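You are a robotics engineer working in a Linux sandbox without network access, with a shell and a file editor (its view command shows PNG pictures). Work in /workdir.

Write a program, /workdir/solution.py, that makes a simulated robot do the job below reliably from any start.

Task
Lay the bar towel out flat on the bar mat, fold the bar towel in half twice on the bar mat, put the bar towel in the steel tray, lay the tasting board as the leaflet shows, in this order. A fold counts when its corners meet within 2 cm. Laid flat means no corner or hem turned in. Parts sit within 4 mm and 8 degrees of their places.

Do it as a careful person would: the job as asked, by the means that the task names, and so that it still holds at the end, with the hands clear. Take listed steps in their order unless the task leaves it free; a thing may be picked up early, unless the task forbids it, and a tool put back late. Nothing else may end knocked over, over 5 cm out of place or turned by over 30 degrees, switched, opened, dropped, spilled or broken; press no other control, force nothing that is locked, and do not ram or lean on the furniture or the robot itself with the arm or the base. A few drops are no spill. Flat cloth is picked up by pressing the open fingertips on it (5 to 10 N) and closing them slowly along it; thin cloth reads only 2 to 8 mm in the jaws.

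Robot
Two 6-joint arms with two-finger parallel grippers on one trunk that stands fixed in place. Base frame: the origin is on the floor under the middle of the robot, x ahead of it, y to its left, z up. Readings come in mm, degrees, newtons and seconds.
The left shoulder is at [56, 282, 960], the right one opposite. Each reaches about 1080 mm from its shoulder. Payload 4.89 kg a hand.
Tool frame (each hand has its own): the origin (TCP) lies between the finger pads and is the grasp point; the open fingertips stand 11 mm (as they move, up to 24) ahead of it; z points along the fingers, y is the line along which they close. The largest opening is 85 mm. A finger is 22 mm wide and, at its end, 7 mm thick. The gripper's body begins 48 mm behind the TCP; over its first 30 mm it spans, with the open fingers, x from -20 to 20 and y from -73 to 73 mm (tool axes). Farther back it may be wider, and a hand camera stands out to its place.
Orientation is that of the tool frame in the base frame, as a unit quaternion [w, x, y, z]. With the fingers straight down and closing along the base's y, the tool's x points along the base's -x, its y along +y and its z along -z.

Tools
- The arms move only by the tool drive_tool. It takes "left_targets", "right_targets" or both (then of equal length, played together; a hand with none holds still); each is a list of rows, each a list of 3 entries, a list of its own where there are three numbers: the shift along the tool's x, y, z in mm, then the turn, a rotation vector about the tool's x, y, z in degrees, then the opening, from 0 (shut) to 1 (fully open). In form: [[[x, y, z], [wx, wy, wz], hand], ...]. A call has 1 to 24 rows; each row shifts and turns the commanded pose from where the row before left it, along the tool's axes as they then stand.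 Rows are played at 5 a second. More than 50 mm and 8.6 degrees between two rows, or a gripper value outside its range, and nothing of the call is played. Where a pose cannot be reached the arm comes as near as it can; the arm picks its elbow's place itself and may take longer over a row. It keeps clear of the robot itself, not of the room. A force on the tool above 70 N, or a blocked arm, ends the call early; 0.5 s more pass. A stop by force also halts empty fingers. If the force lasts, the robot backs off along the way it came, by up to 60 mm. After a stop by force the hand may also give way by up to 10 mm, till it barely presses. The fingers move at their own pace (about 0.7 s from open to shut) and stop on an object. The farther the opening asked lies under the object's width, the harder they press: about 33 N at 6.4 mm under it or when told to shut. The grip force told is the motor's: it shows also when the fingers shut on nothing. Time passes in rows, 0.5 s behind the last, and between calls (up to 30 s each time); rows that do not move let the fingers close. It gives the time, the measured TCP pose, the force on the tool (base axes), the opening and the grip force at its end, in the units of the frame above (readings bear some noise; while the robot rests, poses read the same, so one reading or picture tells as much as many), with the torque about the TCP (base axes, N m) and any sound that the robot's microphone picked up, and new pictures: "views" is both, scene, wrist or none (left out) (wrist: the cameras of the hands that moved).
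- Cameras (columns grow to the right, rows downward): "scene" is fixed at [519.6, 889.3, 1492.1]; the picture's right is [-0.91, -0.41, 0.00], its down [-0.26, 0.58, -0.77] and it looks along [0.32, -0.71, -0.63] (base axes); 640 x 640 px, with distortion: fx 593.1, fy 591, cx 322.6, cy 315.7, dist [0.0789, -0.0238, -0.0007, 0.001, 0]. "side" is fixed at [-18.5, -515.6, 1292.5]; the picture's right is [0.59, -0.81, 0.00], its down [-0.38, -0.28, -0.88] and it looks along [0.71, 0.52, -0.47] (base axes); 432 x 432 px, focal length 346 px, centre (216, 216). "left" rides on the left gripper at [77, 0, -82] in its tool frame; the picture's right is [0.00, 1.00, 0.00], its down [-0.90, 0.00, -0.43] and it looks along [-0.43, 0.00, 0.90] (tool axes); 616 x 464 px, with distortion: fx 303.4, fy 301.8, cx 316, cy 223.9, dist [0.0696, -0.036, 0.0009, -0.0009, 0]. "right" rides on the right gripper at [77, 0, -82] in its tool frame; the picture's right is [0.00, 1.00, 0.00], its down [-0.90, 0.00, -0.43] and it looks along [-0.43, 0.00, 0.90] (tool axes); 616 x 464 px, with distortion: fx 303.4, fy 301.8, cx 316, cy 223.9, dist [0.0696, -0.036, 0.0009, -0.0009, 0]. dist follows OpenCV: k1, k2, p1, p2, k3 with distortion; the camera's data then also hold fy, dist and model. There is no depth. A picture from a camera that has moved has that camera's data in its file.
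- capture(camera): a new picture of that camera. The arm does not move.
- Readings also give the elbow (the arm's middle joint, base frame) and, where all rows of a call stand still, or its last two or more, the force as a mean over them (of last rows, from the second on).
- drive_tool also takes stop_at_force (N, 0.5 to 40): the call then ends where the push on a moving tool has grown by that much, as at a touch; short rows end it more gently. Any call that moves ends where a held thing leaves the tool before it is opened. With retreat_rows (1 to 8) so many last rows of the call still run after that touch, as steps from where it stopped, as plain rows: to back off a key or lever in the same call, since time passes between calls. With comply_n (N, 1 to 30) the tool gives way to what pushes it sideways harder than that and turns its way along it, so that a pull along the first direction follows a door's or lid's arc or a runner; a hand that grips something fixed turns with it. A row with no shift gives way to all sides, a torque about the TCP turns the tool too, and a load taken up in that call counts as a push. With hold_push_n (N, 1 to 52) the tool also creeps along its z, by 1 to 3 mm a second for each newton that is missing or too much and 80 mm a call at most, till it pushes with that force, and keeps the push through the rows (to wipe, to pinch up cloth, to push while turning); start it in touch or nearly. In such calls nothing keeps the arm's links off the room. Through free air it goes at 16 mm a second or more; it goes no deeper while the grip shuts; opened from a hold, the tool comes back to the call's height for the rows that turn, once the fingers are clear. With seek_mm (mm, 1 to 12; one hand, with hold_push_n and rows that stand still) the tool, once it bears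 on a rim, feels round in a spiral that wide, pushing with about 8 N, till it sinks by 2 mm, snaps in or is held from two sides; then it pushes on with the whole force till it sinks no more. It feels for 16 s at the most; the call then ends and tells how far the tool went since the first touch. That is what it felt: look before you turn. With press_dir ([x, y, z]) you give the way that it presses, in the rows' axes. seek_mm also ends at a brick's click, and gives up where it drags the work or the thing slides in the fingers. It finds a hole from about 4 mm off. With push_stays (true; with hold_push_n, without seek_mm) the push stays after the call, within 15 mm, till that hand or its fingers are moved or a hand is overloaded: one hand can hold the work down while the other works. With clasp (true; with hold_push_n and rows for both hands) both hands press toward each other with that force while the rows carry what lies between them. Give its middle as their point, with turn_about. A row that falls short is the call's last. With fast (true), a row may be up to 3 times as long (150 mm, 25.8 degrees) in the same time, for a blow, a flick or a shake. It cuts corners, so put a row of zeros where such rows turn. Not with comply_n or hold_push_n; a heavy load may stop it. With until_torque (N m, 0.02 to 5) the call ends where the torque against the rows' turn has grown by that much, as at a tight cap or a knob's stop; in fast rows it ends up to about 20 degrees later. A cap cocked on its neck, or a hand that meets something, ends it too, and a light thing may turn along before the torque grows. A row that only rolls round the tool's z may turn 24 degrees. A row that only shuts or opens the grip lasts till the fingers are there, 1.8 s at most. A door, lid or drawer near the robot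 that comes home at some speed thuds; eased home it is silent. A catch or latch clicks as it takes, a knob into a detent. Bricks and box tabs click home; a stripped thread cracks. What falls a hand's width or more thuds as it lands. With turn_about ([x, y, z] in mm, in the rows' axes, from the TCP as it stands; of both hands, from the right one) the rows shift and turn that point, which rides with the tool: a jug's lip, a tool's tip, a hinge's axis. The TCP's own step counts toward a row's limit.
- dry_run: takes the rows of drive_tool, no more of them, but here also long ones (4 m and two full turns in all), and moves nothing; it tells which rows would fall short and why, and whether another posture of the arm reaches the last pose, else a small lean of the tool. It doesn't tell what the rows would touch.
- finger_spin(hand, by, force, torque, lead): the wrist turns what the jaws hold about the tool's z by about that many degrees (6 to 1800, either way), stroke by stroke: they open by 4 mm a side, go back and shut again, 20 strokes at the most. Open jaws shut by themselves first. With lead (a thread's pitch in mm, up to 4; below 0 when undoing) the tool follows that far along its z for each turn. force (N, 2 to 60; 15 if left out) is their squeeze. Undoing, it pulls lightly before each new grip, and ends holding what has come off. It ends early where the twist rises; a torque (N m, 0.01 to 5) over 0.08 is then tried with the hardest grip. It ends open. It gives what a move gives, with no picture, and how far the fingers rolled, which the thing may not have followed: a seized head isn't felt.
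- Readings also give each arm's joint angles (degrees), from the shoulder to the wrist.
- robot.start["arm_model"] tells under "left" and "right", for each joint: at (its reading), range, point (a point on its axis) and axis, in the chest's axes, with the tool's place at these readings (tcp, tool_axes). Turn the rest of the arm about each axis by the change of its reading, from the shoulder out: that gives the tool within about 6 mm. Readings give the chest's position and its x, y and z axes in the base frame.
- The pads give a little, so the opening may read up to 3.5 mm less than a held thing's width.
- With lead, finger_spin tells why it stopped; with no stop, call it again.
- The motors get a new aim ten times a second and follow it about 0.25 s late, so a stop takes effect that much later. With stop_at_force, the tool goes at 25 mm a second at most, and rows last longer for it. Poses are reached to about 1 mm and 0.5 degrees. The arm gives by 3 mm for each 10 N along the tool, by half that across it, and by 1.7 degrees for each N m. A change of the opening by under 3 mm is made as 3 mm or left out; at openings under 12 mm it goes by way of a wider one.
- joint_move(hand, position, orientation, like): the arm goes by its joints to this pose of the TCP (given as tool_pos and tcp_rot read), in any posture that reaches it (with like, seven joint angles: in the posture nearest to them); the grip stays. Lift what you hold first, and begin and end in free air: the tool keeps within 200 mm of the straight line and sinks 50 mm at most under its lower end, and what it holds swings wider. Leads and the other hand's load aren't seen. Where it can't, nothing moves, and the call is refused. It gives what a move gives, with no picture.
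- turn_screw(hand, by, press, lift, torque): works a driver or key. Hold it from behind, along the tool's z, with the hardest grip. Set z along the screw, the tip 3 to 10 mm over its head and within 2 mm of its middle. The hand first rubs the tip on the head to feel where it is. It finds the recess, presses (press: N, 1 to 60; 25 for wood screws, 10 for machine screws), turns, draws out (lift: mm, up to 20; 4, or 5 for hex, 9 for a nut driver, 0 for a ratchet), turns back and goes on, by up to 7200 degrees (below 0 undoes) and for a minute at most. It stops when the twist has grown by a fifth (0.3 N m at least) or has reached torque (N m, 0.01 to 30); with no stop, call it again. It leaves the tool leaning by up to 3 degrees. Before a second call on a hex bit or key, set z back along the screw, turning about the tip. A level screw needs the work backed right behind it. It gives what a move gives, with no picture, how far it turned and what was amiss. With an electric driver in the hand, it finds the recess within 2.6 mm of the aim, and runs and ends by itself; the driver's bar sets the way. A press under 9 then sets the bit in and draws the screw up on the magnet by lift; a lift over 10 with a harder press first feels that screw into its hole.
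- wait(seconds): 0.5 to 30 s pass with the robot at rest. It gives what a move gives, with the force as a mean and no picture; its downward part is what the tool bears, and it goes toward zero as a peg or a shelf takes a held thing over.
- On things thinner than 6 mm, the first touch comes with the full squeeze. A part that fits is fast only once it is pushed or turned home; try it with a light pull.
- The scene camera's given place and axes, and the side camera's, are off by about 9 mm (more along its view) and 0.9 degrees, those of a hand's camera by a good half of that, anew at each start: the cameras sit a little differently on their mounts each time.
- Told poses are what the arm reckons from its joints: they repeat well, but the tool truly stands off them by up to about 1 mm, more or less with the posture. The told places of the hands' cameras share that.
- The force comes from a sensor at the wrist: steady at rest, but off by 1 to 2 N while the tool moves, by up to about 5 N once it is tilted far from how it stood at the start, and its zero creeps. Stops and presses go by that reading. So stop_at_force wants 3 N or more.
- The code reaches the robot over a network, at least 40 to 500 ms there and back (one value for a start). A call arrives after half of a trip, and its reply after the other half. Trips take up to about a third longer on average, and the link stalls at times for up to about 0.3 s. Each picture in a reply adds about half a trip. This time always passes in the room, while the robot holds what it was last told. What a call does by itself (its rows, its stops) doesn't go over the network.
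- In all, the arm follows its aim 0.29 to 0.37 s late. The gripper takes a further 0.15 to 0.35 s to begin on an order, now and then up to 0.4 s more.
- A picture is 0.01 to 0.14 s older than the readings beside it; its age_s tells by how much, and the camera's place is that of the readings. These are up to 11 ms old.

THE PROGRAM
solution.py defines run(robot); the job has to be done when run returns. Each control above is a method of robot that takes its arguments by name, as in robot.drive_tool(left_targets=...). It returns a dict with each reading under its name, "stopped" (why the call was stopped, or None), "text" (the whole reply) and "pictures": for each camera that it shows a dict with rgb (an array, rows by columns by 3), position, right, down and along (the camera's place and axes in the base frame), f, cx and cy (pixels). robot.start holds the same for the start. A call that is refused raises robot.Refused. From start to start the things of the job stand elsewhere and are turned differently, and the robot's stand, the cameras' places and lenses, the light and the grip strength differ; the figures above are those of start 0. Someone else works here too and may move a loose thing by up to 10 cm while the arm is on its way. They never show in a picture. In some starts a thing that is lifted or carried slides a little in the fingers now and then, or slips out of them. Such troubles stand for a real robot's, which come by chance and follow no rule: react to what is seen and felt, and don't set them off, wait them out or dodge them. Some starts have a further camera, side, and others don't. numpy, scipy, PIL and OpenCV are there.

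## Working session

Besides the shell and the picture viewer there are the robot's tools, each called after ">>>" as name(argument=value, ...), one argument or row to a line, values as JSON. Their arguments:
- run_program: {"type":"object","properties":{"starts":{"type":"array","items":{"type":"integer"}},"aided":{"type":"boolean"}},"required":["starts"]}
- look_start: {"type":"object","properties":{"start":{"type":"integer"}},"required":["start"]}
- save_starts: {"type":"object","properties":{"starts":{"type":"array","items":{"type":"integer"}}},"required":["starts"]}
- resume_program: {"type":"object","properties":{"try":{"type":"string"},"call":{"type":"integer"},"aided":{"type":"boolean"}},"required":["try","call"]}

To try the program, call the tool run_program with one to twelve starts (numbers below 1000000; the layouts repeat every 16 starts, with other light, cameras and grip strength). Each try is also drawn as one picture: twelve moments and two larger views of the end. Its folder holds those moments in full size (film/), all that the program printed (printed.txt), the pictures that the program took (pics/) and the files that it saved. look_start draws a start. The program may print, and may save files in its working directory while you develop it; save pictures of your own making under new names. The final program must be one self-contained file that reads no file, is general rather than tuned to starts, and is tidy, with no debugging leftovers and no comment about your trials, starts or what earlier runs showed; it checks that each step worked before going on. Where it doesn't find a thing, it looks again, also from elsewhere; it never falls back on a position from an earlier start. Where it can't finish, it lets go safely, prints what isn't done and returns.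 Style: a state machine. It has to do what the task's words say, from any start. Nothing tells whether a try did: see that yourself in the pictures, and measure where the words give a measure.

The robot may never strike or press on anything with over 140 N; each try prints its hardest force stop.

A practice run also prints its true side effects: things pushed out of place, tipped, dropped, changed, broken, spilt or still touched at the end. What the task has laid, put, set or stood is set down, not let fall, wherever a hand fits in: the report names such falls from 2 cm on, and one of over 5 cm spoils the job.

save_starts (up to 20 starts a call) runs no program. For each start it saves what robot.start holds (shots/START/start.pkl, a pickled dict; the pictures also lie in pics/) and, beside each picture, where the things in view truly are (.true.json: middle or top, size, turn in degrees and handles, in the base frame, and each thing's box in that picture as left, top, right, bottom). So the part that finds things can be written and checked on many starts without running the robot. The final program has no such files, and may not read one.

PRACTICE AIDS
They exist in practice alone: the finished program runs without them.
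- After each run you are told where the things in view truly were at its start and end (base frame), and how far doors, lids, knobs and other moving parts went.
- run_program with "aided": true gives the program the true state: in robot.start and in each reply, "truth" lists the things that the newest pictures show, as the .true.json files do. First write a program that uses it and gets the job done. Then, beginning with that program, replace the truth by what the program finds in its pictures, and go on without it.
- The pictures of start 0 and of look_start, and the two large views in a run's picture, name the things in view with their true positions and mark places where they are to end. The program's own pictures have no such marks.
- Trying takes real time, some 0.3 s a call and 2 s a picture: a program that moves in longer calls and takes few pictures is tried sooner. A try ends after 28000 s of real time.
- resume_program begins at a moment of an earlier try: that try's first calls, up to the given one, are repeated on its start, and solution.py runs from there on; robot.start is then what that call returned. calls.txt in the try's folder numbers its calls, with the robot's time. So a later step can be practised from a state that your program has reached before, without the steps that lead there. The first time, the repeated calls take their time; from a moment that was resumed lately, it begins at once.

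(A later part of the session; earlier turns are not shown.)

```bash
cd /workdir; cat src/g_flatten.py src/h_fold.py
```

```text
# ---------------------------------------------------------------- laying the towel flat

PINCH_GAP = 43.0        # the fingers' opening as they come down on cloth
PINCH_DEPTH = 30.0      # a pinch lies this far within the edge that it lifts
PINCH_INSET = 13.0      # and this far within the side
DRAW = 70.0


def lies_flat(towel):
    """Whether the outline is the towel's full rectangle, with every corner there and no fold within."""
    box, share = fit_box(towel.outline)
    gaps = [np.linalg.norm(towel.outline - corner, axis=1).min() for corner in box.corners()]
    note('flat?', round(share, 2), np.round(gaps), box.size, round(float(box.outside(towel.outline).min()), 1),
         round(float(np.percentile(towel.creases[towel.depth > 6], 99.8)), 3))
    return (share > 0.8 and max(gaps) < 8.5 and box.outside(towel.outline).min() > -8
            and (np.abs(np.sort(box.size) - np.sort(TOWEL_SIZE)) < 8).all())


def fullness(span):
    """Near one if a span is that of one of the towel's sides."""
    return math.exp(-(np.abs(TOWEL_SIZE - span).min() / 14) ** 2)


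def edges_to_lift(towel, longest):
    """Pairs of points by which to lift the towel, the most promising first.

    Best are bare corners at the ends of a full edge. Without any, the two ends of the `longest` line bring some out.
    """
    ring = towel.outline[::5]
    a, b = np.unravel_index(np.linalg.norm(ring[:, None] - ring, axis=2).argmax(), (len(ring),) * 2)
    edges = [(longest, ring[a], ring[b])]
    for corner, way in itertools.product(towel.corners, (1, -1)):
        trust = (corner.clean + 0.01) ** 0.5
        end, clean = towel.edge_end(corner, way)
        span = length(end - corner.point)
        if span > 140 and clean <= corner.clean:
            whole = fullness(span) * (0.25 + clean ** 0.5)
            edges.append((trust * (0.4 + span / TOWEL_SIZE[0] + whole), corner.point, end))
        for other in towel.corners:
            line = other.tip - corner.point
            if 130 < length(line) < 330 and unit(line) @ corner.sides[way < 0] > 0.85 and length(other.tip - end) > 30:
                edges.append((trust * (0.3 + 0.6 * length(line) / TOWEL_SIZE[0]), corner.point, other.tip))
    return sorted(edges, key=lambda edge: -edge[0])


def pinch_place(towel, nominal, along, inward):
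    """The place nearest to the nominal one at which both open fingertips bear on the cloth."""
    shifts = np.array(sorted(itertools.product(range(0, 90, 2), range(-60, 62, 2)), key=length))
    places = nominal + shifts @ np.array([along, inward])
    fingers = [towel.inside(places + a * along + b * inward * (PINCH_GAP / 2 + 2)) for a in (-4, 8) for b in (-1, 1)]
    return places[(np.min(fingers, 0) > 2).argmax()]


class Flattening(Hands):
    def stance_on(self, a, b, inward):
        """A stance with a hand at each of two points, if possible with the cloth behind it; or None."""
        ahead = heading(-inward)
        for angle in (ahead, wrap(ahead + 180)):
            flips = [(0, 0)] if abs(angle) < 60 else [(0, 180) if angle > 0 else (180, 0), (0, 0)]
            for flip in flips if abs(angle) < 110 else ():
                stance = self.eased(Stance((a + b) / 2, angle, length(b - a), flip=flip), 110)
                if stance and self.eased(stance.but(middle=self.mat.middle, angle=self.mat.angle, up=40)):
                    return stance
        return None

    def fetch(self, towel, tries):
        """Lift the towel near a corner with one hand and draw it out across the mat."""
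        arms, mat = self.arms, self.mat
        hand = "left" if mat.local(towel.middle)[1] > 0 else "right"
        side = SIDE[hand]
        arms.move({OTHER[hand]: To(over_mat(mat, -200, -side * 330, 330), hand_axes(mat.angle))})
        towel = self.see_closely(hand, towel.middle)
        if not towel.found:
            return
        tips = [corner.tip for corner in sorted(towel.corners, key=lambda corner: -corner.clean)] + [towel.middle]
        tip = tips[tries % len(tips)]
        yaw = heading(tip - arms.shoulder[hand][:2])
        along = toward(yaw) * math.copysign(1, toward(yaw) @ (towel.middle - tip))
        place = pinch_place(towel, tip + along * PINCH_INSET, along, left_of(along))
        axes = arms.leaning(hand, vec(place, mat.z + 90), yaw)
        if axes is None or not arms.move({hand: [To(vec(place, mat.z + 90), axes, PINCH_GAP), To()]}):
            return
        arms.move({hand: To(vec(place, mat.z + 8), step=25)})
        arms.move({hand: [To(rows=6), To(gap=14, rows=5)]}, hold_push_n=7)
        if not self.clamp([hand]):
            note('MISS fetch')
            return self.let_go([hand])
        high = over_mat(mat, -40, -side * 130, 410)
        if not arms.move({hand: [To(by=(0, 0, 150), step=30),
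                                 To(over_mat(mat, 0, side * 170, 350), hand_axes(mat.angle, 15)),
                                 To(high, hand_axes(mat.angle, 30, mat.angle - side * 40)), To(rows=3),
                                 To(over_mat(mat, -20, side * 50, 150), hand_axes(mat.angle), step=28),
                                 To(over_mat(mat, -20, side * 165, 8), step=28)]}):
            note('LOST fetch')
            return self.put_down()
        self.let_go([hand])

    def spread(self, towel, a, b):
        """Lift the towel by the edge between two points, stretch it and draw it over the mat.

        Gives the way that it was drawn (1 is away from the robot), 0 if it slipped, None if the edge is out of reach.
        """
        arms, mat = self.arms, self.mat
        along = unit(b - a)
        inward = left_of(along) * math.copysign(1, left_of(along) @ (towel.middle - a))
        a, b = (pinch_place(towel, end + sign * along * PAR['inset'] + inward * PINCH_DEPTH, sign * along, inward)
                for end, sign in ((a, 1), (b, -1)))
        stance = length(b - a) > 105 and self.stance_on(a, b, inward)
        if not stance:
            return None
        way = -1 if toward(stance.angle) @ inward > 0 else 1
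        note('pair', a, b, way)
        if not self.pinch(stance, PINCH_GAP):
            note('MISS')
            self.let_go()
            return 0
        lifted = stance.but(up=110, span=stance.span - 4)
        hanging = Stance(mat.world((-way * 50 - 20, -15)), mat.angle, lifted.span, 310, flip=stance.flip)
        if not self.carry(self.at(lifted, step=30), *(self.near(lifted.blend(hanging, k / 3)) for k in (1, 2, 3))):
            note('LOST lift')
            self.put_down()
            return 0
        self.both({hand: To(by=vec(mat.axes[1] * SIDE[hand] * (390 - lifted.span) / 2, 0), step=2.5) for hand in HANDS},
                  stop_at_force=3)
        span = length(arms.tip("left") - arms.tip("right")) - 6
        note('taut', stance.span, span + 6)
        depth = TOWEL_SIZE[0] if span < 265 else TOWEL_SIZE[1]
        ahead = way * min(depth / 2 + 25, mat.size[0] / 2 - 5) - max(0, 290 - depth)
        end = Stance(mat.world((ahead - way * PINCH_DEPTH, -20 if span < 320 else -10)), mat.angle, span,
                     flip=stance.flip)
        hang = depth - 2 * PINCH_DEPTH
        if not self.carry(self.near(end.but(-way * (hang + 60), up=hang + 45)), To(rows=3),
                          self.near(end.but(-way * (hang + 20), up=hang - 15), step=20),
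                          self.near(end.but(-way * (hang / 2 + 30), up=hang / 2), step=25),
                          self.near(end.but(-way * 45, up=40), step=25),
                          self.near(end.but(way * 8, up=22), step=20), To(), self.near(end.but(up=6), rows=2)):
            note('LOST lay')
            self.put_down()
            return 0
        self.both(To(gap=30, by=vec(way * mat.axes[0] * 12, 0), rows=3), To(rows=3))
        self.rise()
        return way

    def smooth(self, towel, way):
        """If the towel is open but for its hem, press two bare corners and draw them the given way. True if done."""
        mat = self.mat
        a, b = (max(towel.corners, key=lambda corner: mat.local(corner.tip) @ (way, side)) for side in (0.8, -0.8))
        span = length(a.point - b.point)
        room = mat.size[0] / 2 - 8 - max(way * mat.local(corner.point)[0] for corner in (a, b))
        if min(a.clean, b.clean) < 0.01 or fullness(span) < 0.3 or towel.area < 0.75 * TOWEL_SIZE.prod() or room < 30:
            return False
        start = Stance((a.point + b.point) / 2, wrap(heading(a.point - b.point) - 90), span - 24).but(-way * 4)
        far = self.eased(start.but(max(way, 0) * min(room, DRAW), up=60))
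        if not far:
            return False
        start = start.but(splay=far.splay, tilt=far.tilt)
        self.stroke(start, start.but(way * min(room, DRAW), span=start.span + 10), force=6)
        return True

    def stroke(self, start, end, force):
        """Press the shut fingertips on the cloth and draw them from one stance to another."""
        shifts = {hand: self.poses(end)[hand][0] - tip for hand, (tip, _) in self.poses(start).items()}
        if self.both(self.at(start.but(up=60), gap=0), To(), self.at(start.but(up=start.up + 5), step=25)):
            self.both(To(rows=3), {hand: To(by=shifts[hand], step=8) for hand in HANDS}, To(), hold_push_n=force)
        self.rise()

    def flatten(self):
        """Work the towel until it lies flat on the mat; gives its rectangle."""
        way, best, stalls, fetches, longest = 0, 0.0, 0, 0, 0.38
        for _ in range(60):
            towel = self.see()
            snapshot(towel)
            if not towel.found:
                raise Trouble("the bar towel was not found")
            if self.mat.outside(towel.outline).max() < 0 and lies_flat(towel):
                return fit_box(towel.outline)[0]
            if way and len(towel.corners) > 1 and self.smooth(towel, -way):
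                way = 0
                continue
            if remedy(self, towel):
                way = 0
                continue
            stalls = 0 if towel.area > best + 4000 else stalls + 1
            best, way = max(best, towel.area), None
            nearly = towel.area > 0.75 * TOWEL_SIZE.prod()
            if self.mat.outside(towel.middle) < -40 and stalls < (12 if nearly else 6):
                edges = edges_to_lift(towel, longest)
                if nearly:
                    edges.sort(key=lambda edge: -edge[0] * (0.5 if self.is_near(towel, *edge[1:]) else 1))
                note('edges', *[round(e[0], 2) for e in edges[:4]], 'stalls', stalls)
                skip = sum(edge[0] > 0.6 * edges[0][0] for edge in edges[1:1 + (0, 0, 1, 0, 2, 1)[stalls % 6]])
                for score, a, b in edges[skip:] + edges[:skip]:
                    way = self.spread(towel, a, b)
                    if way is not None:
                        longest = 0.02 if score == longest else 0.25
                        break
            if way is None:
                self.fetch(towel, fetches // 2)
                best, stalls, fetches, longest = 0.0, 0, fetches + 1, 0.38
        raise Trouble("the bar towel would not lie flat")

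    def is_near(self, towel, a, b):
        """Whether the edge between two points is the one toward the robot."""
        return unit((a + b) / 2 - towel.middle) @ self.mat.axes[0] < -0.5


# ---------------------------------------------------------------- folding the towel

OVERHANG = 13.0         # so much of the doubled towel is laid over the table's edge, to be taken by its faces


def facing(box, angle):
    """The same box, with the side that is nearest to a heading as its first."""
    quarters = round(wrap(angle - box.angle) / 90)
    return Box(box.middle, wrap(box.angle + 90 * quarters), box.size[::-1] if quarters % 2 else box.size, box.z)


class Folding(Flattening):
    @cached_property
    def table_edge(self):
        """How far ahead of the mat's middle the table begins (below zero), felt with a fingertip."""
        arms, mat = self.arms, self.mat
        for back in (70, 140):
            start = over_mat(mat, -mat.size[0] / 2 - back, 60, 0)
            arms.move({"left": [To(start + (0, 0, 90), hand_axes(mat.angle), 0), To(start + (0, 0, 10))],
                       "right": To(over_mat(mat, -200, -330, 300), hand_axes(mat.angle))})
            free = arms.move({"left": To(start - (0, 0, 16), step=5)}, stop_at_force=5)
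            if free and not arms.move({"left": To(by=vec(mat.axes[0] * (back - 5), 0), step=4)}, stop_at_force=5):
                edge = mat.local(arms.tip("left"))[0] + FINGER_WIDTH / 2
                arms.move({"left": [To(by=vec(-mat.axes[0] * 15, 0)), To(by=(0, 0, 120))]})
                return edge
            self.rise(["left"])
        raise Trouble("the table's edge was not felt")

    def fold_first(self, box):
        """Lift the towel along its middle line, so that both halves hang, and lay it down doubled."""
        mat, edge = self.mat, self.table_edge
        box = facing(box, wrap(box.angle + (0 if box.size[0] > box.size[1] else 90) - 45, 180) + 45)
        stance = self.eased(Stance(box.middle, box.angle, box.size[1] - PAR['in1'], flip=(0, 180)), 170)
        if not stance or not self.pinch(stance, PAR['gap1']):
            self.let_go()
            return False
        hang = box.size[0] / 2 - PAR['pleat']
        end = Stance(mat.world((edge - PAR['oh'] + box.size[1] / 2, -80)), mat.angle + 90, stance.span,
                     tilt=30, flip=stance.flip)
        lifted, start = stance.but(up=hang + 20), end.but(hang + 85, up=hang + 20, tilt=0)
        laid = self.carry(self.at(lifted, step=20), *(self.near(lifted.blend(start, k / 3), step=30) for k in (1, 2, 3)),
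                          To(rows=3), self.near(end.but(hang + 70, up=hang - 5, tilt=5), step=12),
                          self.near(end.but(hang + 15, up=hang - 22, tilt=15), step=15),
                          self.near(end.but(hang / 2, up=hang / 2), step=15), self.near(end.but(up=14), step=15))
        self.let_go() if laid else self.put_down()
        return laid

    def take_faces(self, held):
        """Bring the lower fingers up under the overhanging end and shut the grips on it. True if both hold."""
        def lower_tip(ahead, up, gap, **pace):
            forward, upward = toward(held.tilt - 90), toward(held.tilt)
            shift = vec(ahead, up) + upward * gap / 2 + forward * tip_retreat(gap)
            return self.at(held.but(shift[0], up=held.up + shift[1]), gap=gap, **pace)

        self.flip, face = held.flip, -PAR['adv'] - 2
        self.both(lower_tip(-50, 110, 64), lower_tip(face - 35, -42, 64), To(), lower_tip(face, -42, 64, step=12), To())
        snapshot(None)
        self.both(lower_tip(face, -26, 64, step=8), lower_tip(face - PAR['ret'], 0, 64, step=8), To())
        snapshot(None)
        self.both(lower_tip(0, 0, 64, step=6), To())
        snapshot(None)
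        self.both(lower_tip(0, 0, 40, rows=3), lower_tip(0, 0, 14, rows=3), To(), lower_tip(0, 0, 7))
        ok = self.clamp(lift=0)
        snapshot(None)
        if ok:
            return True
        self.both(To(gap=50, by=(0, 0, 20), rows=3), To(rows=2), To(by=vec(-45 * self.mat.axes[0], 0), step=15), To(by=(0, 0, 150)))
        return False

    def fold_second(self, box):
        """Take both layers by their faces at the overhanging end, lay them on the far end and brush them down."""
        mat = self.mat
        box = Box(box.world((box.size[0] / 2 - TOWEL_SIZE[1] / 2, 0)), box.angle, vec(TOWEL_SIZE[1], box.size[1]))
        near = box.world((-box.size[0] / 2, 0))
        depth = self.table_edge + PAR['adv'] - mat.local(near)[0]
        note('depth', depth)
        held = Stance(near, box.angle, box.size[1] - PAR['inf'], PAR['upf'], (7, 7), PAR['tiltf']).but(depth)
        if not self.take_faces(held):
            return False
        reach = box.size[0] / 2 - depth
        middle = held.but(reach, span=held.span - 2)
        arc = [middle.but(-reach * math.cos(a) + PAR['over'] * a / math.pi, up=8 + PAR['upl'] * a / math.pi + 0.85 * reach * math.sin(a),
                          tilt=np.interp(a, (0, math.pi / 2, math.pi), (held.tilt, 10, -PAR['phi'])))
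               for a in np.radians(np.arange(22.5, 181, 22.5))]
        laid = self.carry(*(self.near(stance, step=15) for stance in arc), To())
        note('laid', self.arms.tip('left'))
        snapshot(None)
        end = arc[-1].but(tilt=0)
        self.both(To(gap=20, rows=2), To(rows=2), self.near(end.but(12, up=PAR['brush'] + 2), gap=30, rows=4),
                  self.near(end.but(55, up=PAR['brush']), step=10), To(by=(0, 0, 70)))
        return laid

    def lower_tip(self, stance, gap, **pace):
        """Waypoints that put the pads' ends of the lower, open fingers where the stance has the shut fingertips."""
        shift = toward(stance.tilt) * gap / 2 + toward(stance.tilt - 90) * tip_retreat(gap)
        return self.at(stance.but(shift[0], up=stance.up + shift[1]), gap=gap, **pace)

    def gather_fold(self, fold):
        """Raise the middle of the fold with the right hand: its inner fingertip pins, the outer one pushes up a loop."""
        gap = PAR['D'] + 12
        start = fold.but(PAR['D'] - gap / 2, span=PAR['mid'], tilt=PAR['ts'][0], splay=(0, PAR['sp']))
        end = start.but((gap - 18) / 2, tilt=PAR['ts'][1])
        if not self.one("right", self.at(start.but(up=60), gap=gap), To(), self.at(start.but(up=9), step=25)):
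            return False
        self.one("right", To(rows=4), To(axes=self.poses(end)["right"][1], gap=18, by=vec(end.middle - start.middle, 0), rows=6),
                 hold_push_n=PAR['fs'])
        return self.clamp(["right"]) and self.one("right", self.at(end.but(PAR['fwd'], up=PAR['lift']), step=12))

    def take_under(self, hand, held, slide):
        """Slide a lower finger under the raised fold, then outward along it, and shut that grip. True if it holds."""
        beside = held.but(span=held.span - 2 * slide)
        ready = beside.but(-PAR['deep'] - 25)
        ok = (self.one(hand, self.lower_tip(ready.but(-20, up=70), 80), self.lower_tip(ready, 80, step=20), To(),
                         self.lower_tip(beside, 80, step=10), self.lower_tip(held, 80, step=10), To()))
        snapshot(None)
        return (ok and self.one(hand, self.lower_tip(held, 50, rows=3), self.lower_tip(held, 14, rows=4), To())
                and self.clamp([hand], lift=0))

    def take_fold(self, box):
        """Take all layers by their faces at the closed near end; gives the stance, or None."""
        fold = Stance(box.world((-box.size[0] / 2, 0)), box.angle, box.size[1] - PAR['ins'], splay=(7, 7))
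        held = fold.but(PAR['deep'], up=9, tilt=PAR['tilt4'])
        self.flip = held.flip
        self.one("left", self.at(held.but(-110, up=120, span=held.span + 60)))
        if not (self.gather_fold(fold) and self.take_under("left", held, 0)):
            return None
        self.one("right", To(gap=28, rows=3), To(rows=2), To(by=(0, 0, 60), step=15))
        snapshot(None)
        self.both({"left": self.at(held.but(PAR['fwd2'], up=PAR['lift2']), step=10)["left"],
                   "right": self.at(held.but(-80, up=130, tilt=30, span=held.span + 30))["right"]})
        return held if self.take_under("right", held, PAR['slide']) else None

    def stow(self, box, tray):
        """Take the folded towel by its closed end and draw it over the far rim into the tray."""
        held = self.take_fold(box)
        snapshot(None)
        if not held:
            self.let_go()
            return False
        floor, hang = tray.z - self.mat.z, box.size[0] - PAR['deep']
        end = Stance(tray.world((box.size[0] / 2 - hang + 6, 0)), tray.angle, held.span - 1, floor + 9, (10, 5), PAR['tilt5'])
        rim = end.but(tray.size[0] / 2 - tray.local(end.middle)[0], splay=(22, 4), tilt=50)
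        laid = self.carry(self.at(held.but(20, up=45, span=end.span), step=12), self.at(held.but(65, up=hang + 50, tilt=45, span=end.span), step=15),
                          self.near(rim.but(45, up=floor + hang + 50), step=30), To(rows=2),
                          self.near(rim.but(40, up=floor + hang + 20), step=15),
                          self.near(rim.but(-5, up=floor + hang - 16), step=12),
                          self.near(end.but(28, up=floor + 28), step=15), self.near(end, step=10))
        snapshot(None)
        self.both(To(gap=26, rows=3), To(rows=3), To(by=vec(-tray.axes[0] * 25, 25), step=8))
        self.rise()
        return laid
```

```bash
cd /workdir; cat dev/harness.py dev/build.py; echo ------; cat solution.py; echo -----; cat runs/031_start84/solution.py; echo ----; cat dev/sum.py dev/bsum.py dev/see.sh
```

```text
import sys,os,time,pickle,random,traceback
import numpy as np, cv2
import main
from main import *
from data import show,px,label
from PIL import Image
np.set_printoptions(precision=0,suppress=True,linewidth=200)
LOG=open('log.txt','a'); CALLS=open('spy.txt','a'); T0=time.time()
START=int(os.getcwd().split('start')[-1].split('_')[0])
def log(*a): print(*a,file=LOG,flush=True)
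class Spy:
    "logs replies and keeps the newest truth"
    def __init__(s,robot): s._r=robot; s.start=robot.start; s.Refused=robot.Refused; s.truth={}; s.t=0; s.n=0; s.last=robot.start; s._take(robot.start)
    def _take(s,r):
        if isinstance(r.get('truth'),list):
            for t in r['truth']: s.truth[t['name']]=t
        if 'left_tool_pos' in r: s.last=r
        s.t=r.get('time',s.t)
    def __getattr__(s,k):
        f=getattr(s._r,k)
        def call(**kw):
            r=f(**kw); s.n+=1; s._take(r)
            ex=[l for l in r['text'].split('\n') if l and not l.startswith(('stops so far','hardest press','time','left_','right_','chest','left joints','right joints')) and 'as was asked' not in l]
            if k!='capture': print(s.n,f"{s.t:.1f}",k,*[f"{h[0]} {np.array(r[h+'_tool_pos'])} o{r[h+'_opening']:.1f} g{r[h+'_grip_force']:.0f} f{np.array(r[h+'_ft_force'])}" for h in HANDS],r['stopped'] or '',file=CALLS,flush=True)
            if ex and k!='capture': log(f'   !! {s.n}',' | '.join(ex)[:260])
            return r
        return call
    def towel(s):
        t=s.truth.get('bar towel')
        return '' if not t else ' '.join('(%d %d %d)'%tuple(c) for c in t['own_corners'])+f" open {t['lies_open']} top {t['top_z']:.0f}"
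    def note(s,*a):
        r=s.last
        log(f'{s.t:.0f}s #{s.n}',*[round(x,1) if isinstance(x,float) else x for x in a],f"o {r['left_opening']:.1f} {r['right_opening']:.1f}")
def draw(t,title='',truth=None,gain=1.3,crop=None):
    im=show(t.plan,gain=gain)
    if t.found:
        for c in t.corners:
            cv2.circle(im,px(t.plan,c.point),3,(255,0,255),1); q=px(t.plan,c.tip); label(im,f'{c.clean:.2f}',(q[0]-15,q[1]-6),(255,255,255),0.5)
    if truth:
        for c in truth['own_corners']: cv2.circle(im,px(t.plan,c),2,(255,0,0),-1)
    if crop is not None:
        q=px(t.plan,crop); im=np.ascontiguousarray(im[max(q[1]-200,0):q[1]+200,max(q[0]-240,0):q[0]+240])
    return label(im,title,(3,15),s=0.55)
N=[0]
def snap(spy,t,title,crop=(795,-10)):
    Image.fromarray(draw(t,f'{START} {N[0]} {title}',spy.truth.get('bar towel'),crop=crop)).save(f'top{N[0]:02d}.png'); 
    log(f'== {N[0]} {title} t{spy.t:.0f} #{spy.n} real{time.time()-T0:.0f}',spy.towel()); N[0]+=1
def begin(robot):
    spy=Spy(robot); main.note=spy.note
    return spy
def resumed(robot,cal):
    if 'arm_model' not in robot.start: robot.start['arm_model']=pickle.load(open('/workdir/shots/0/start.pkl','rb'))['arm_model']
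    spy=begin(robot); arms=Arms(spy)
    mat,arms.mounts,arms.balance=pickle.load(open(cal,'rb'))
    return spy,arms,mat
def facing(box,angle):
    "the same box, its first side the one nearest to this heading"
    k=round(wrap(angle-box.angle)/90)
    return Box(box.middle,wrap(box.angle+90*k),box.size[::-1] if k%2 else box.size,box.z)

def variant():
    "pops the first line of the queue"
    L=open('/workdir/dev/queue.txt').read().strip().split('\n')
    open('/workdir/dev/queue.txt','w').write('\n'.join(L[1:] or L[:1])+'\n')
    log('VARIANT',L[0]); return eval('dict('+L[0]+')')
def spread(spy):
    c=np.array(spy.truth['bar towel']['own_corners'])[:,:2]
    return round(max(length(a-b) for a in c for b in c))
def spread3(spy):
    c=np.array(spy.truth['bar towel']['own_corners'])
    return round(max(length(a-b) for a in c for b in c))
def peeker(spy):
    def peek(t=None):
        ims=[]
        for h in HANDS:
            im=Image.fromarray(np.clip(spy.capture(camera=h)['pictures'][h]['rgb']*1.3,0,255).astype(np.uint8)).crop((116,160,516,460))
            ims.append(np.array(im.rotate(90 if h=='left' else -90,expand=True)))
        Image.fromarray(np.hstack(ims)).save(f'peek{spy.n:03d}.png')
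        log('peek',spy.towel())
    return peek
def snapper(spy,w):
    def sn(title,tray=False):
        if tray: w.arms.move({'left':To(vec(600,100,1000),hand_axes())})
        t=w.see() if not tray else w.see_closely('right',vec(725,-375))
        snap(spy,t,title,crop=(735,-10) if not tray else (725,-375))
        if not t.found: return
        box,share=fit_box(t.outline); box=facing(box,0)
        log(box.middle,round(box.angle,1),box.size,round(share,2),np.ptp(box.local(t.outline),axis=0),'SPREAD',spread(spy),spread3(spy)); return box
    return sn
import glob
open('/workdir/dev/main.py','w').write(''.join(open(f).read() for f in sorted(glob.glob('/workdir/src/[a-z]_*.py'))).rstrip()+'\n')
------
import sys
sys.path.insert(0,'/workdir/dev')
from harness import *
def run(robot):
    spy=begin(robot); arms=Arms(spy); rnd=random.Random(START)
    mat=survey(arms)
    pickle.dump((mat,arms.mounts,arms.balance),open('cal.pkl','wb'))
    w=Laying(arms,mat); cur=[None]; sight=w.sight; carry=w.carry; put=w.put; puts=[0]
    drops={rnd.randrange(1,5),rnd.randrange(6,10)} if START%4 else set()
    def tr(n):
        o=spy.truth.get(n); return o and (o['centre'],o['yaw'],o['tilt'])
    def sight2(part,others):
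        cur[0]=f'{part.colour} {part.kind.name}'; v=sight(part,others); log('   true',cur[0],tr(cur[0])); return v
    def put2(part,grip,wary):
        puts[0]+=1
        if time.time()-T0>1300: raise Trouble('time')
        if puts[0] not in drops: return put(part,grip,wary)
        f=rnd.uniform(0,1); tip=arms.tip('left')+(0,0,90); goal=grip.at(vec(w.seat(part.kind,part.colour)[:2],w.table+CLEAR,part.kind.yaw))
        w.move(To(tip),To(tip+f*(goal.tip-tip),gap=60)); w.move(To(gap=85),To(rows=6),look=True); log('DROPPED',round(f,2),tr(cur[0])); w.release(65); return False
    w.sight=sight2; w.put=put2
    def sn(t):
        if t not in ('hover','lying'): spy.capture(camera='left')
        log('  ',t,tr(cur[0]),'tip',arms.tip('left').round(1).tolist())
    main.snapshot=sn
    try:
        arms.move({'right':To(over_mat(mat,-200,-330,300),hand_axes(mat.angle))})
        w.find_board(); w.read_leaflet()
        for k in range(2):
            w.lay(GLASSES); log('CHECK',w.check_seats([GLASSES]))
            if w.missing(GLASSES): continue
            w.lay(BLOCKS); ok=w.check_seats([GLASSES,BLOCKS]); log('CHECK',ok)
            if ok: break
    except Trouble as e: log('TROUBLE',e)
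    except Exception: log(traceback.format_exc())
    for n in spy.truth:
        if 'glass' in n or 'block' in n or 'board' in n: log('FINAL',n,tr(n) if 'centre' in spy.truth[n] else spy.truth[n])
    log('END',spy.t,time.time()-T0)
-----
import sys
sys.path.insert(0,'/workdir/dev')
from harness import *
def run(robot):
    spy=begin(robot); arms=Arms(spy); rnd=random.Random(START)
    mat=survey(arms)
    pickle.dump((mat,arms.mounts,arms.balance),open('cal.pkl','wb'))
    w=Folding(arms,mat); row=[0]; state=['flat']
    def sn(t,title=''):
        if t is None: t=w.see() if state[0]!='tray' else w.see_closely('right',vec(725,-375))
        snap(spy,t,title,crop=(795,-10) if state[0]!='tray' else (725,-375))
        if state[0]!='flat': log('SPREAD',spread(spy),spread3(spy))
        if time.time()-T0>2400 and state[0]=='flat': raise Trouble('time')
        return t
    def remedy(w,t):
        box,share=fit_box(t.outline); box=facing(box,0)
        gaps=[np.linalg.norm(t.outline-c,axis=1).min() for c in box.corners()]
        if t.area<0.94*TOWEL_SIZE.prod() or max(gaps)<8.5 or max(gaps)>30 or row[0]>=3 or (np.abs(np.sort(box.size)-np.sort(TOWEL_SIZE))>9).any():
            row[0]=0; return False
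        k=int(np.argmax(gaps)); way,side=[(1,1),(-1,1),(-1,-1),(1,-1)][k]; hand='left' if side>0 else 'right'; c=box.corners()[k]
        if row[0]==0:
            for j,(off,yaw) in enumerate((((-70,0),0),((-20,-side*70),side*75))):
                tip=vec(c+off,mat.z+45); ax=arms.leaning(hand,tip,yaw,least=24)
                if ax is None: continue
                arms.move({OTHER[hand]:To(over_mat(mat,-150,-side*300,300),hand_axes(0))})
                v=arms.look({hand:(tip,ax)})[0]; u=v.project(vec(c,mat.z)).astype(int)
                Image.fromarray(np.clip(v.rgb*1.3,0,255).astype(np.uint8)).crop((u[0]-70,u[1]-70,u[0]+70,u[1]+70)).rotate(180).resize((420,420),Image.BICUBIC).save(f'ear{N[0]:02d}_{j}.png')
                arms.move({hand:To(by=(0,0,100))})
        row[0]+=1
        mode=rnd.choice(['press','side','side','diag','diag']); force=8 if mode=='press' else rnd.choice([3,6])
        log('REMEDY',mode,force,'corner',way,side,np.round(gaps))
        ins,dep={'press':(12,10),'side':(55,8),'diag':(50,40)}[mode]
        st=Stance(box.world((way*(box.size[0]/2-dep),0)),box.angle,box.size[1]-2*ins)
        st=w.eased(st,60) or w.eased(st)
        if not st: return False
        shift=vec(box.axes.T@{'press':(0,0),'side':(0,side*62),'diag':(way*46,side*56)}[mode],0)
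        if w.both(w.at(st.but(up=60),gap=0),To(),w.at(st.but(up=5),step=25)):
            w.both(To(rows=3),{hand:To(by=shift,step=8),OTHER[hand]:To()},To(),hold_push_n=force)
        w.rise(); return True
    main.snapshot=sn; main.remedy=remedy
    PAR.update(inset=rnd.choice([13,24])); log(PAR)
    try:
      for attempt in range(3):
        state[0]='flat'; box=w.flatten(); log('FLAT',box); state[0]='f1'
        if not w.fold_first(box): log('FAIL fold1'); continue
        t=sn(None,'fold1'); box,share=fit_box(t.outline); box=facing(box,0); log(box,share,np.ptp(box.local(t.outline),axis=0))
        if not w.fold_second(box): log('FAIL fold2'); continue
        t=sn(None,'fold2'); box,share=fit_box(t.outline); box=facing(box,0); log(box,share,np.ptp(box.local(t.outline),axis=0))
        if spread(spy)>40: continue
        state[0]='tray'; ok=w.stow(box,Box(vec(725,-375),0,vec(184,234),744))
        sn(None,'tray'); log('TRAY',ok); break
    except Trouble as e: log('TROUBLE',e)
----
import sys,glob,re
run=sys.argv[1]
for d in sorted(glob.glob(f'/workdir/runs/{run}_*'),key=lambda d:int(d.split('start')[-1].split('_')[0])):
    out=[]
    for l in open(d+'/log.txt'):
        l=l.strip()
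        if l.startswith('=='):
            m=re.search(r'== (\d+) (\w*) t.*open ([\d.]+) top (\d+)',l)
            if m: out.append(f"{m[1]}{m[2] and ':'+m[2]}={float(m[3])*100:.0f}")
        elif ' pair ' in l: out.append('>' if ' 1 o' in l else '<')
        elif 'MISS' in l: out.append('MISS')
        elif 'LOST' in l: out.append('LOST')
        elif l.startswith('REMEDY'): out.append('['+' '.join(l.split()[1:3])+']')
        elif l.startswith('SPREAD'): out.append('('+'/'.join(l.split()[1:])+')')
        elif l.startswith('{'): out.append(l.replace("'",'').replace(' ',''))
        elif l.startswith(('FLAT','FAIL','TROUBLE','TRAY')): out.append(l.split(' Box')[0])
        elif l.startswith('!!'): out.append('!')
    print(d.split('start')[-1],' '.join(out))
import sys,glob,re
for d in sorted(glob.glob(f'/workdir/runs/{sys.argv[1]}_*'),key=lambda d:int(d.split('start')[-1].split('_')[0])):
    if len(sys.argv)>2 and d.split('start')[-1] not in sys.argv[2:]: continue
    out=[]; last={}
    for l in open(d+'/log.txt'):
        l=re.sub(r' o [\d.]+ [\d.]+$','',l.strip()); l=re.sub(r'^\d+s #\d+ ','',l); w=l.split()
        if not w: continue
        if w[0]=='found': last.setdefault(w[3]+w[2],[]).append(w[-1])
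        elif w[0]=='TAKE': out.append(f"\n   {w[1][:3]}{w[3][0].upper()} f{'/'.join(last.get(w[1]+w[3],[])[-4:])}"); last={}
        elif w[0]=='close': out.append('c'+w[-1])
        elif w[0]=='gripped' and w[1]!='True': out.append('NOREACH')
        elif w[0]=='in': out.append('h'+''.join(w[2:-1])+w[-1])
        elif w[0]=='board': out.append('b'+w[-1])
        elif w[0] in('down','sought'): out.append(w[0][0]+w[1])
        elif w[0] in('PUT','SLIP'): out.append(w[0])
        elif w[0]=='ends': out.append(l)
        elif w[0] in('DROPPED','lying','stood'): out.append(l.split(' tip')[0].replace('.0',''))
        elif w[0]=='put': out.append(l.split(' tip')[0].replace('.0','')[3:])
        elif w[0]=='check': out.append(f"{w[3][:3]}{w[2][0]}{''.join(w[4:7])}{w[7]}")
        elif w[0] in('CHECK','TROUBLE','END','Traceback'): out.append('\n   '+l)
    print(d.split('start')[-1],' '.join(out))
cd /workdir; d=$(ls -d runs/*/ | tail -1); cat $d/log.txt | cut -c1-200; [ -n "$1" ] && cat $d/spy.txt | cut -c1-160; python3 dev/mont.py -c 3 -s 1 $(ls $d/peek* $d/top0[1-9].png 2>/dev/null); date
```

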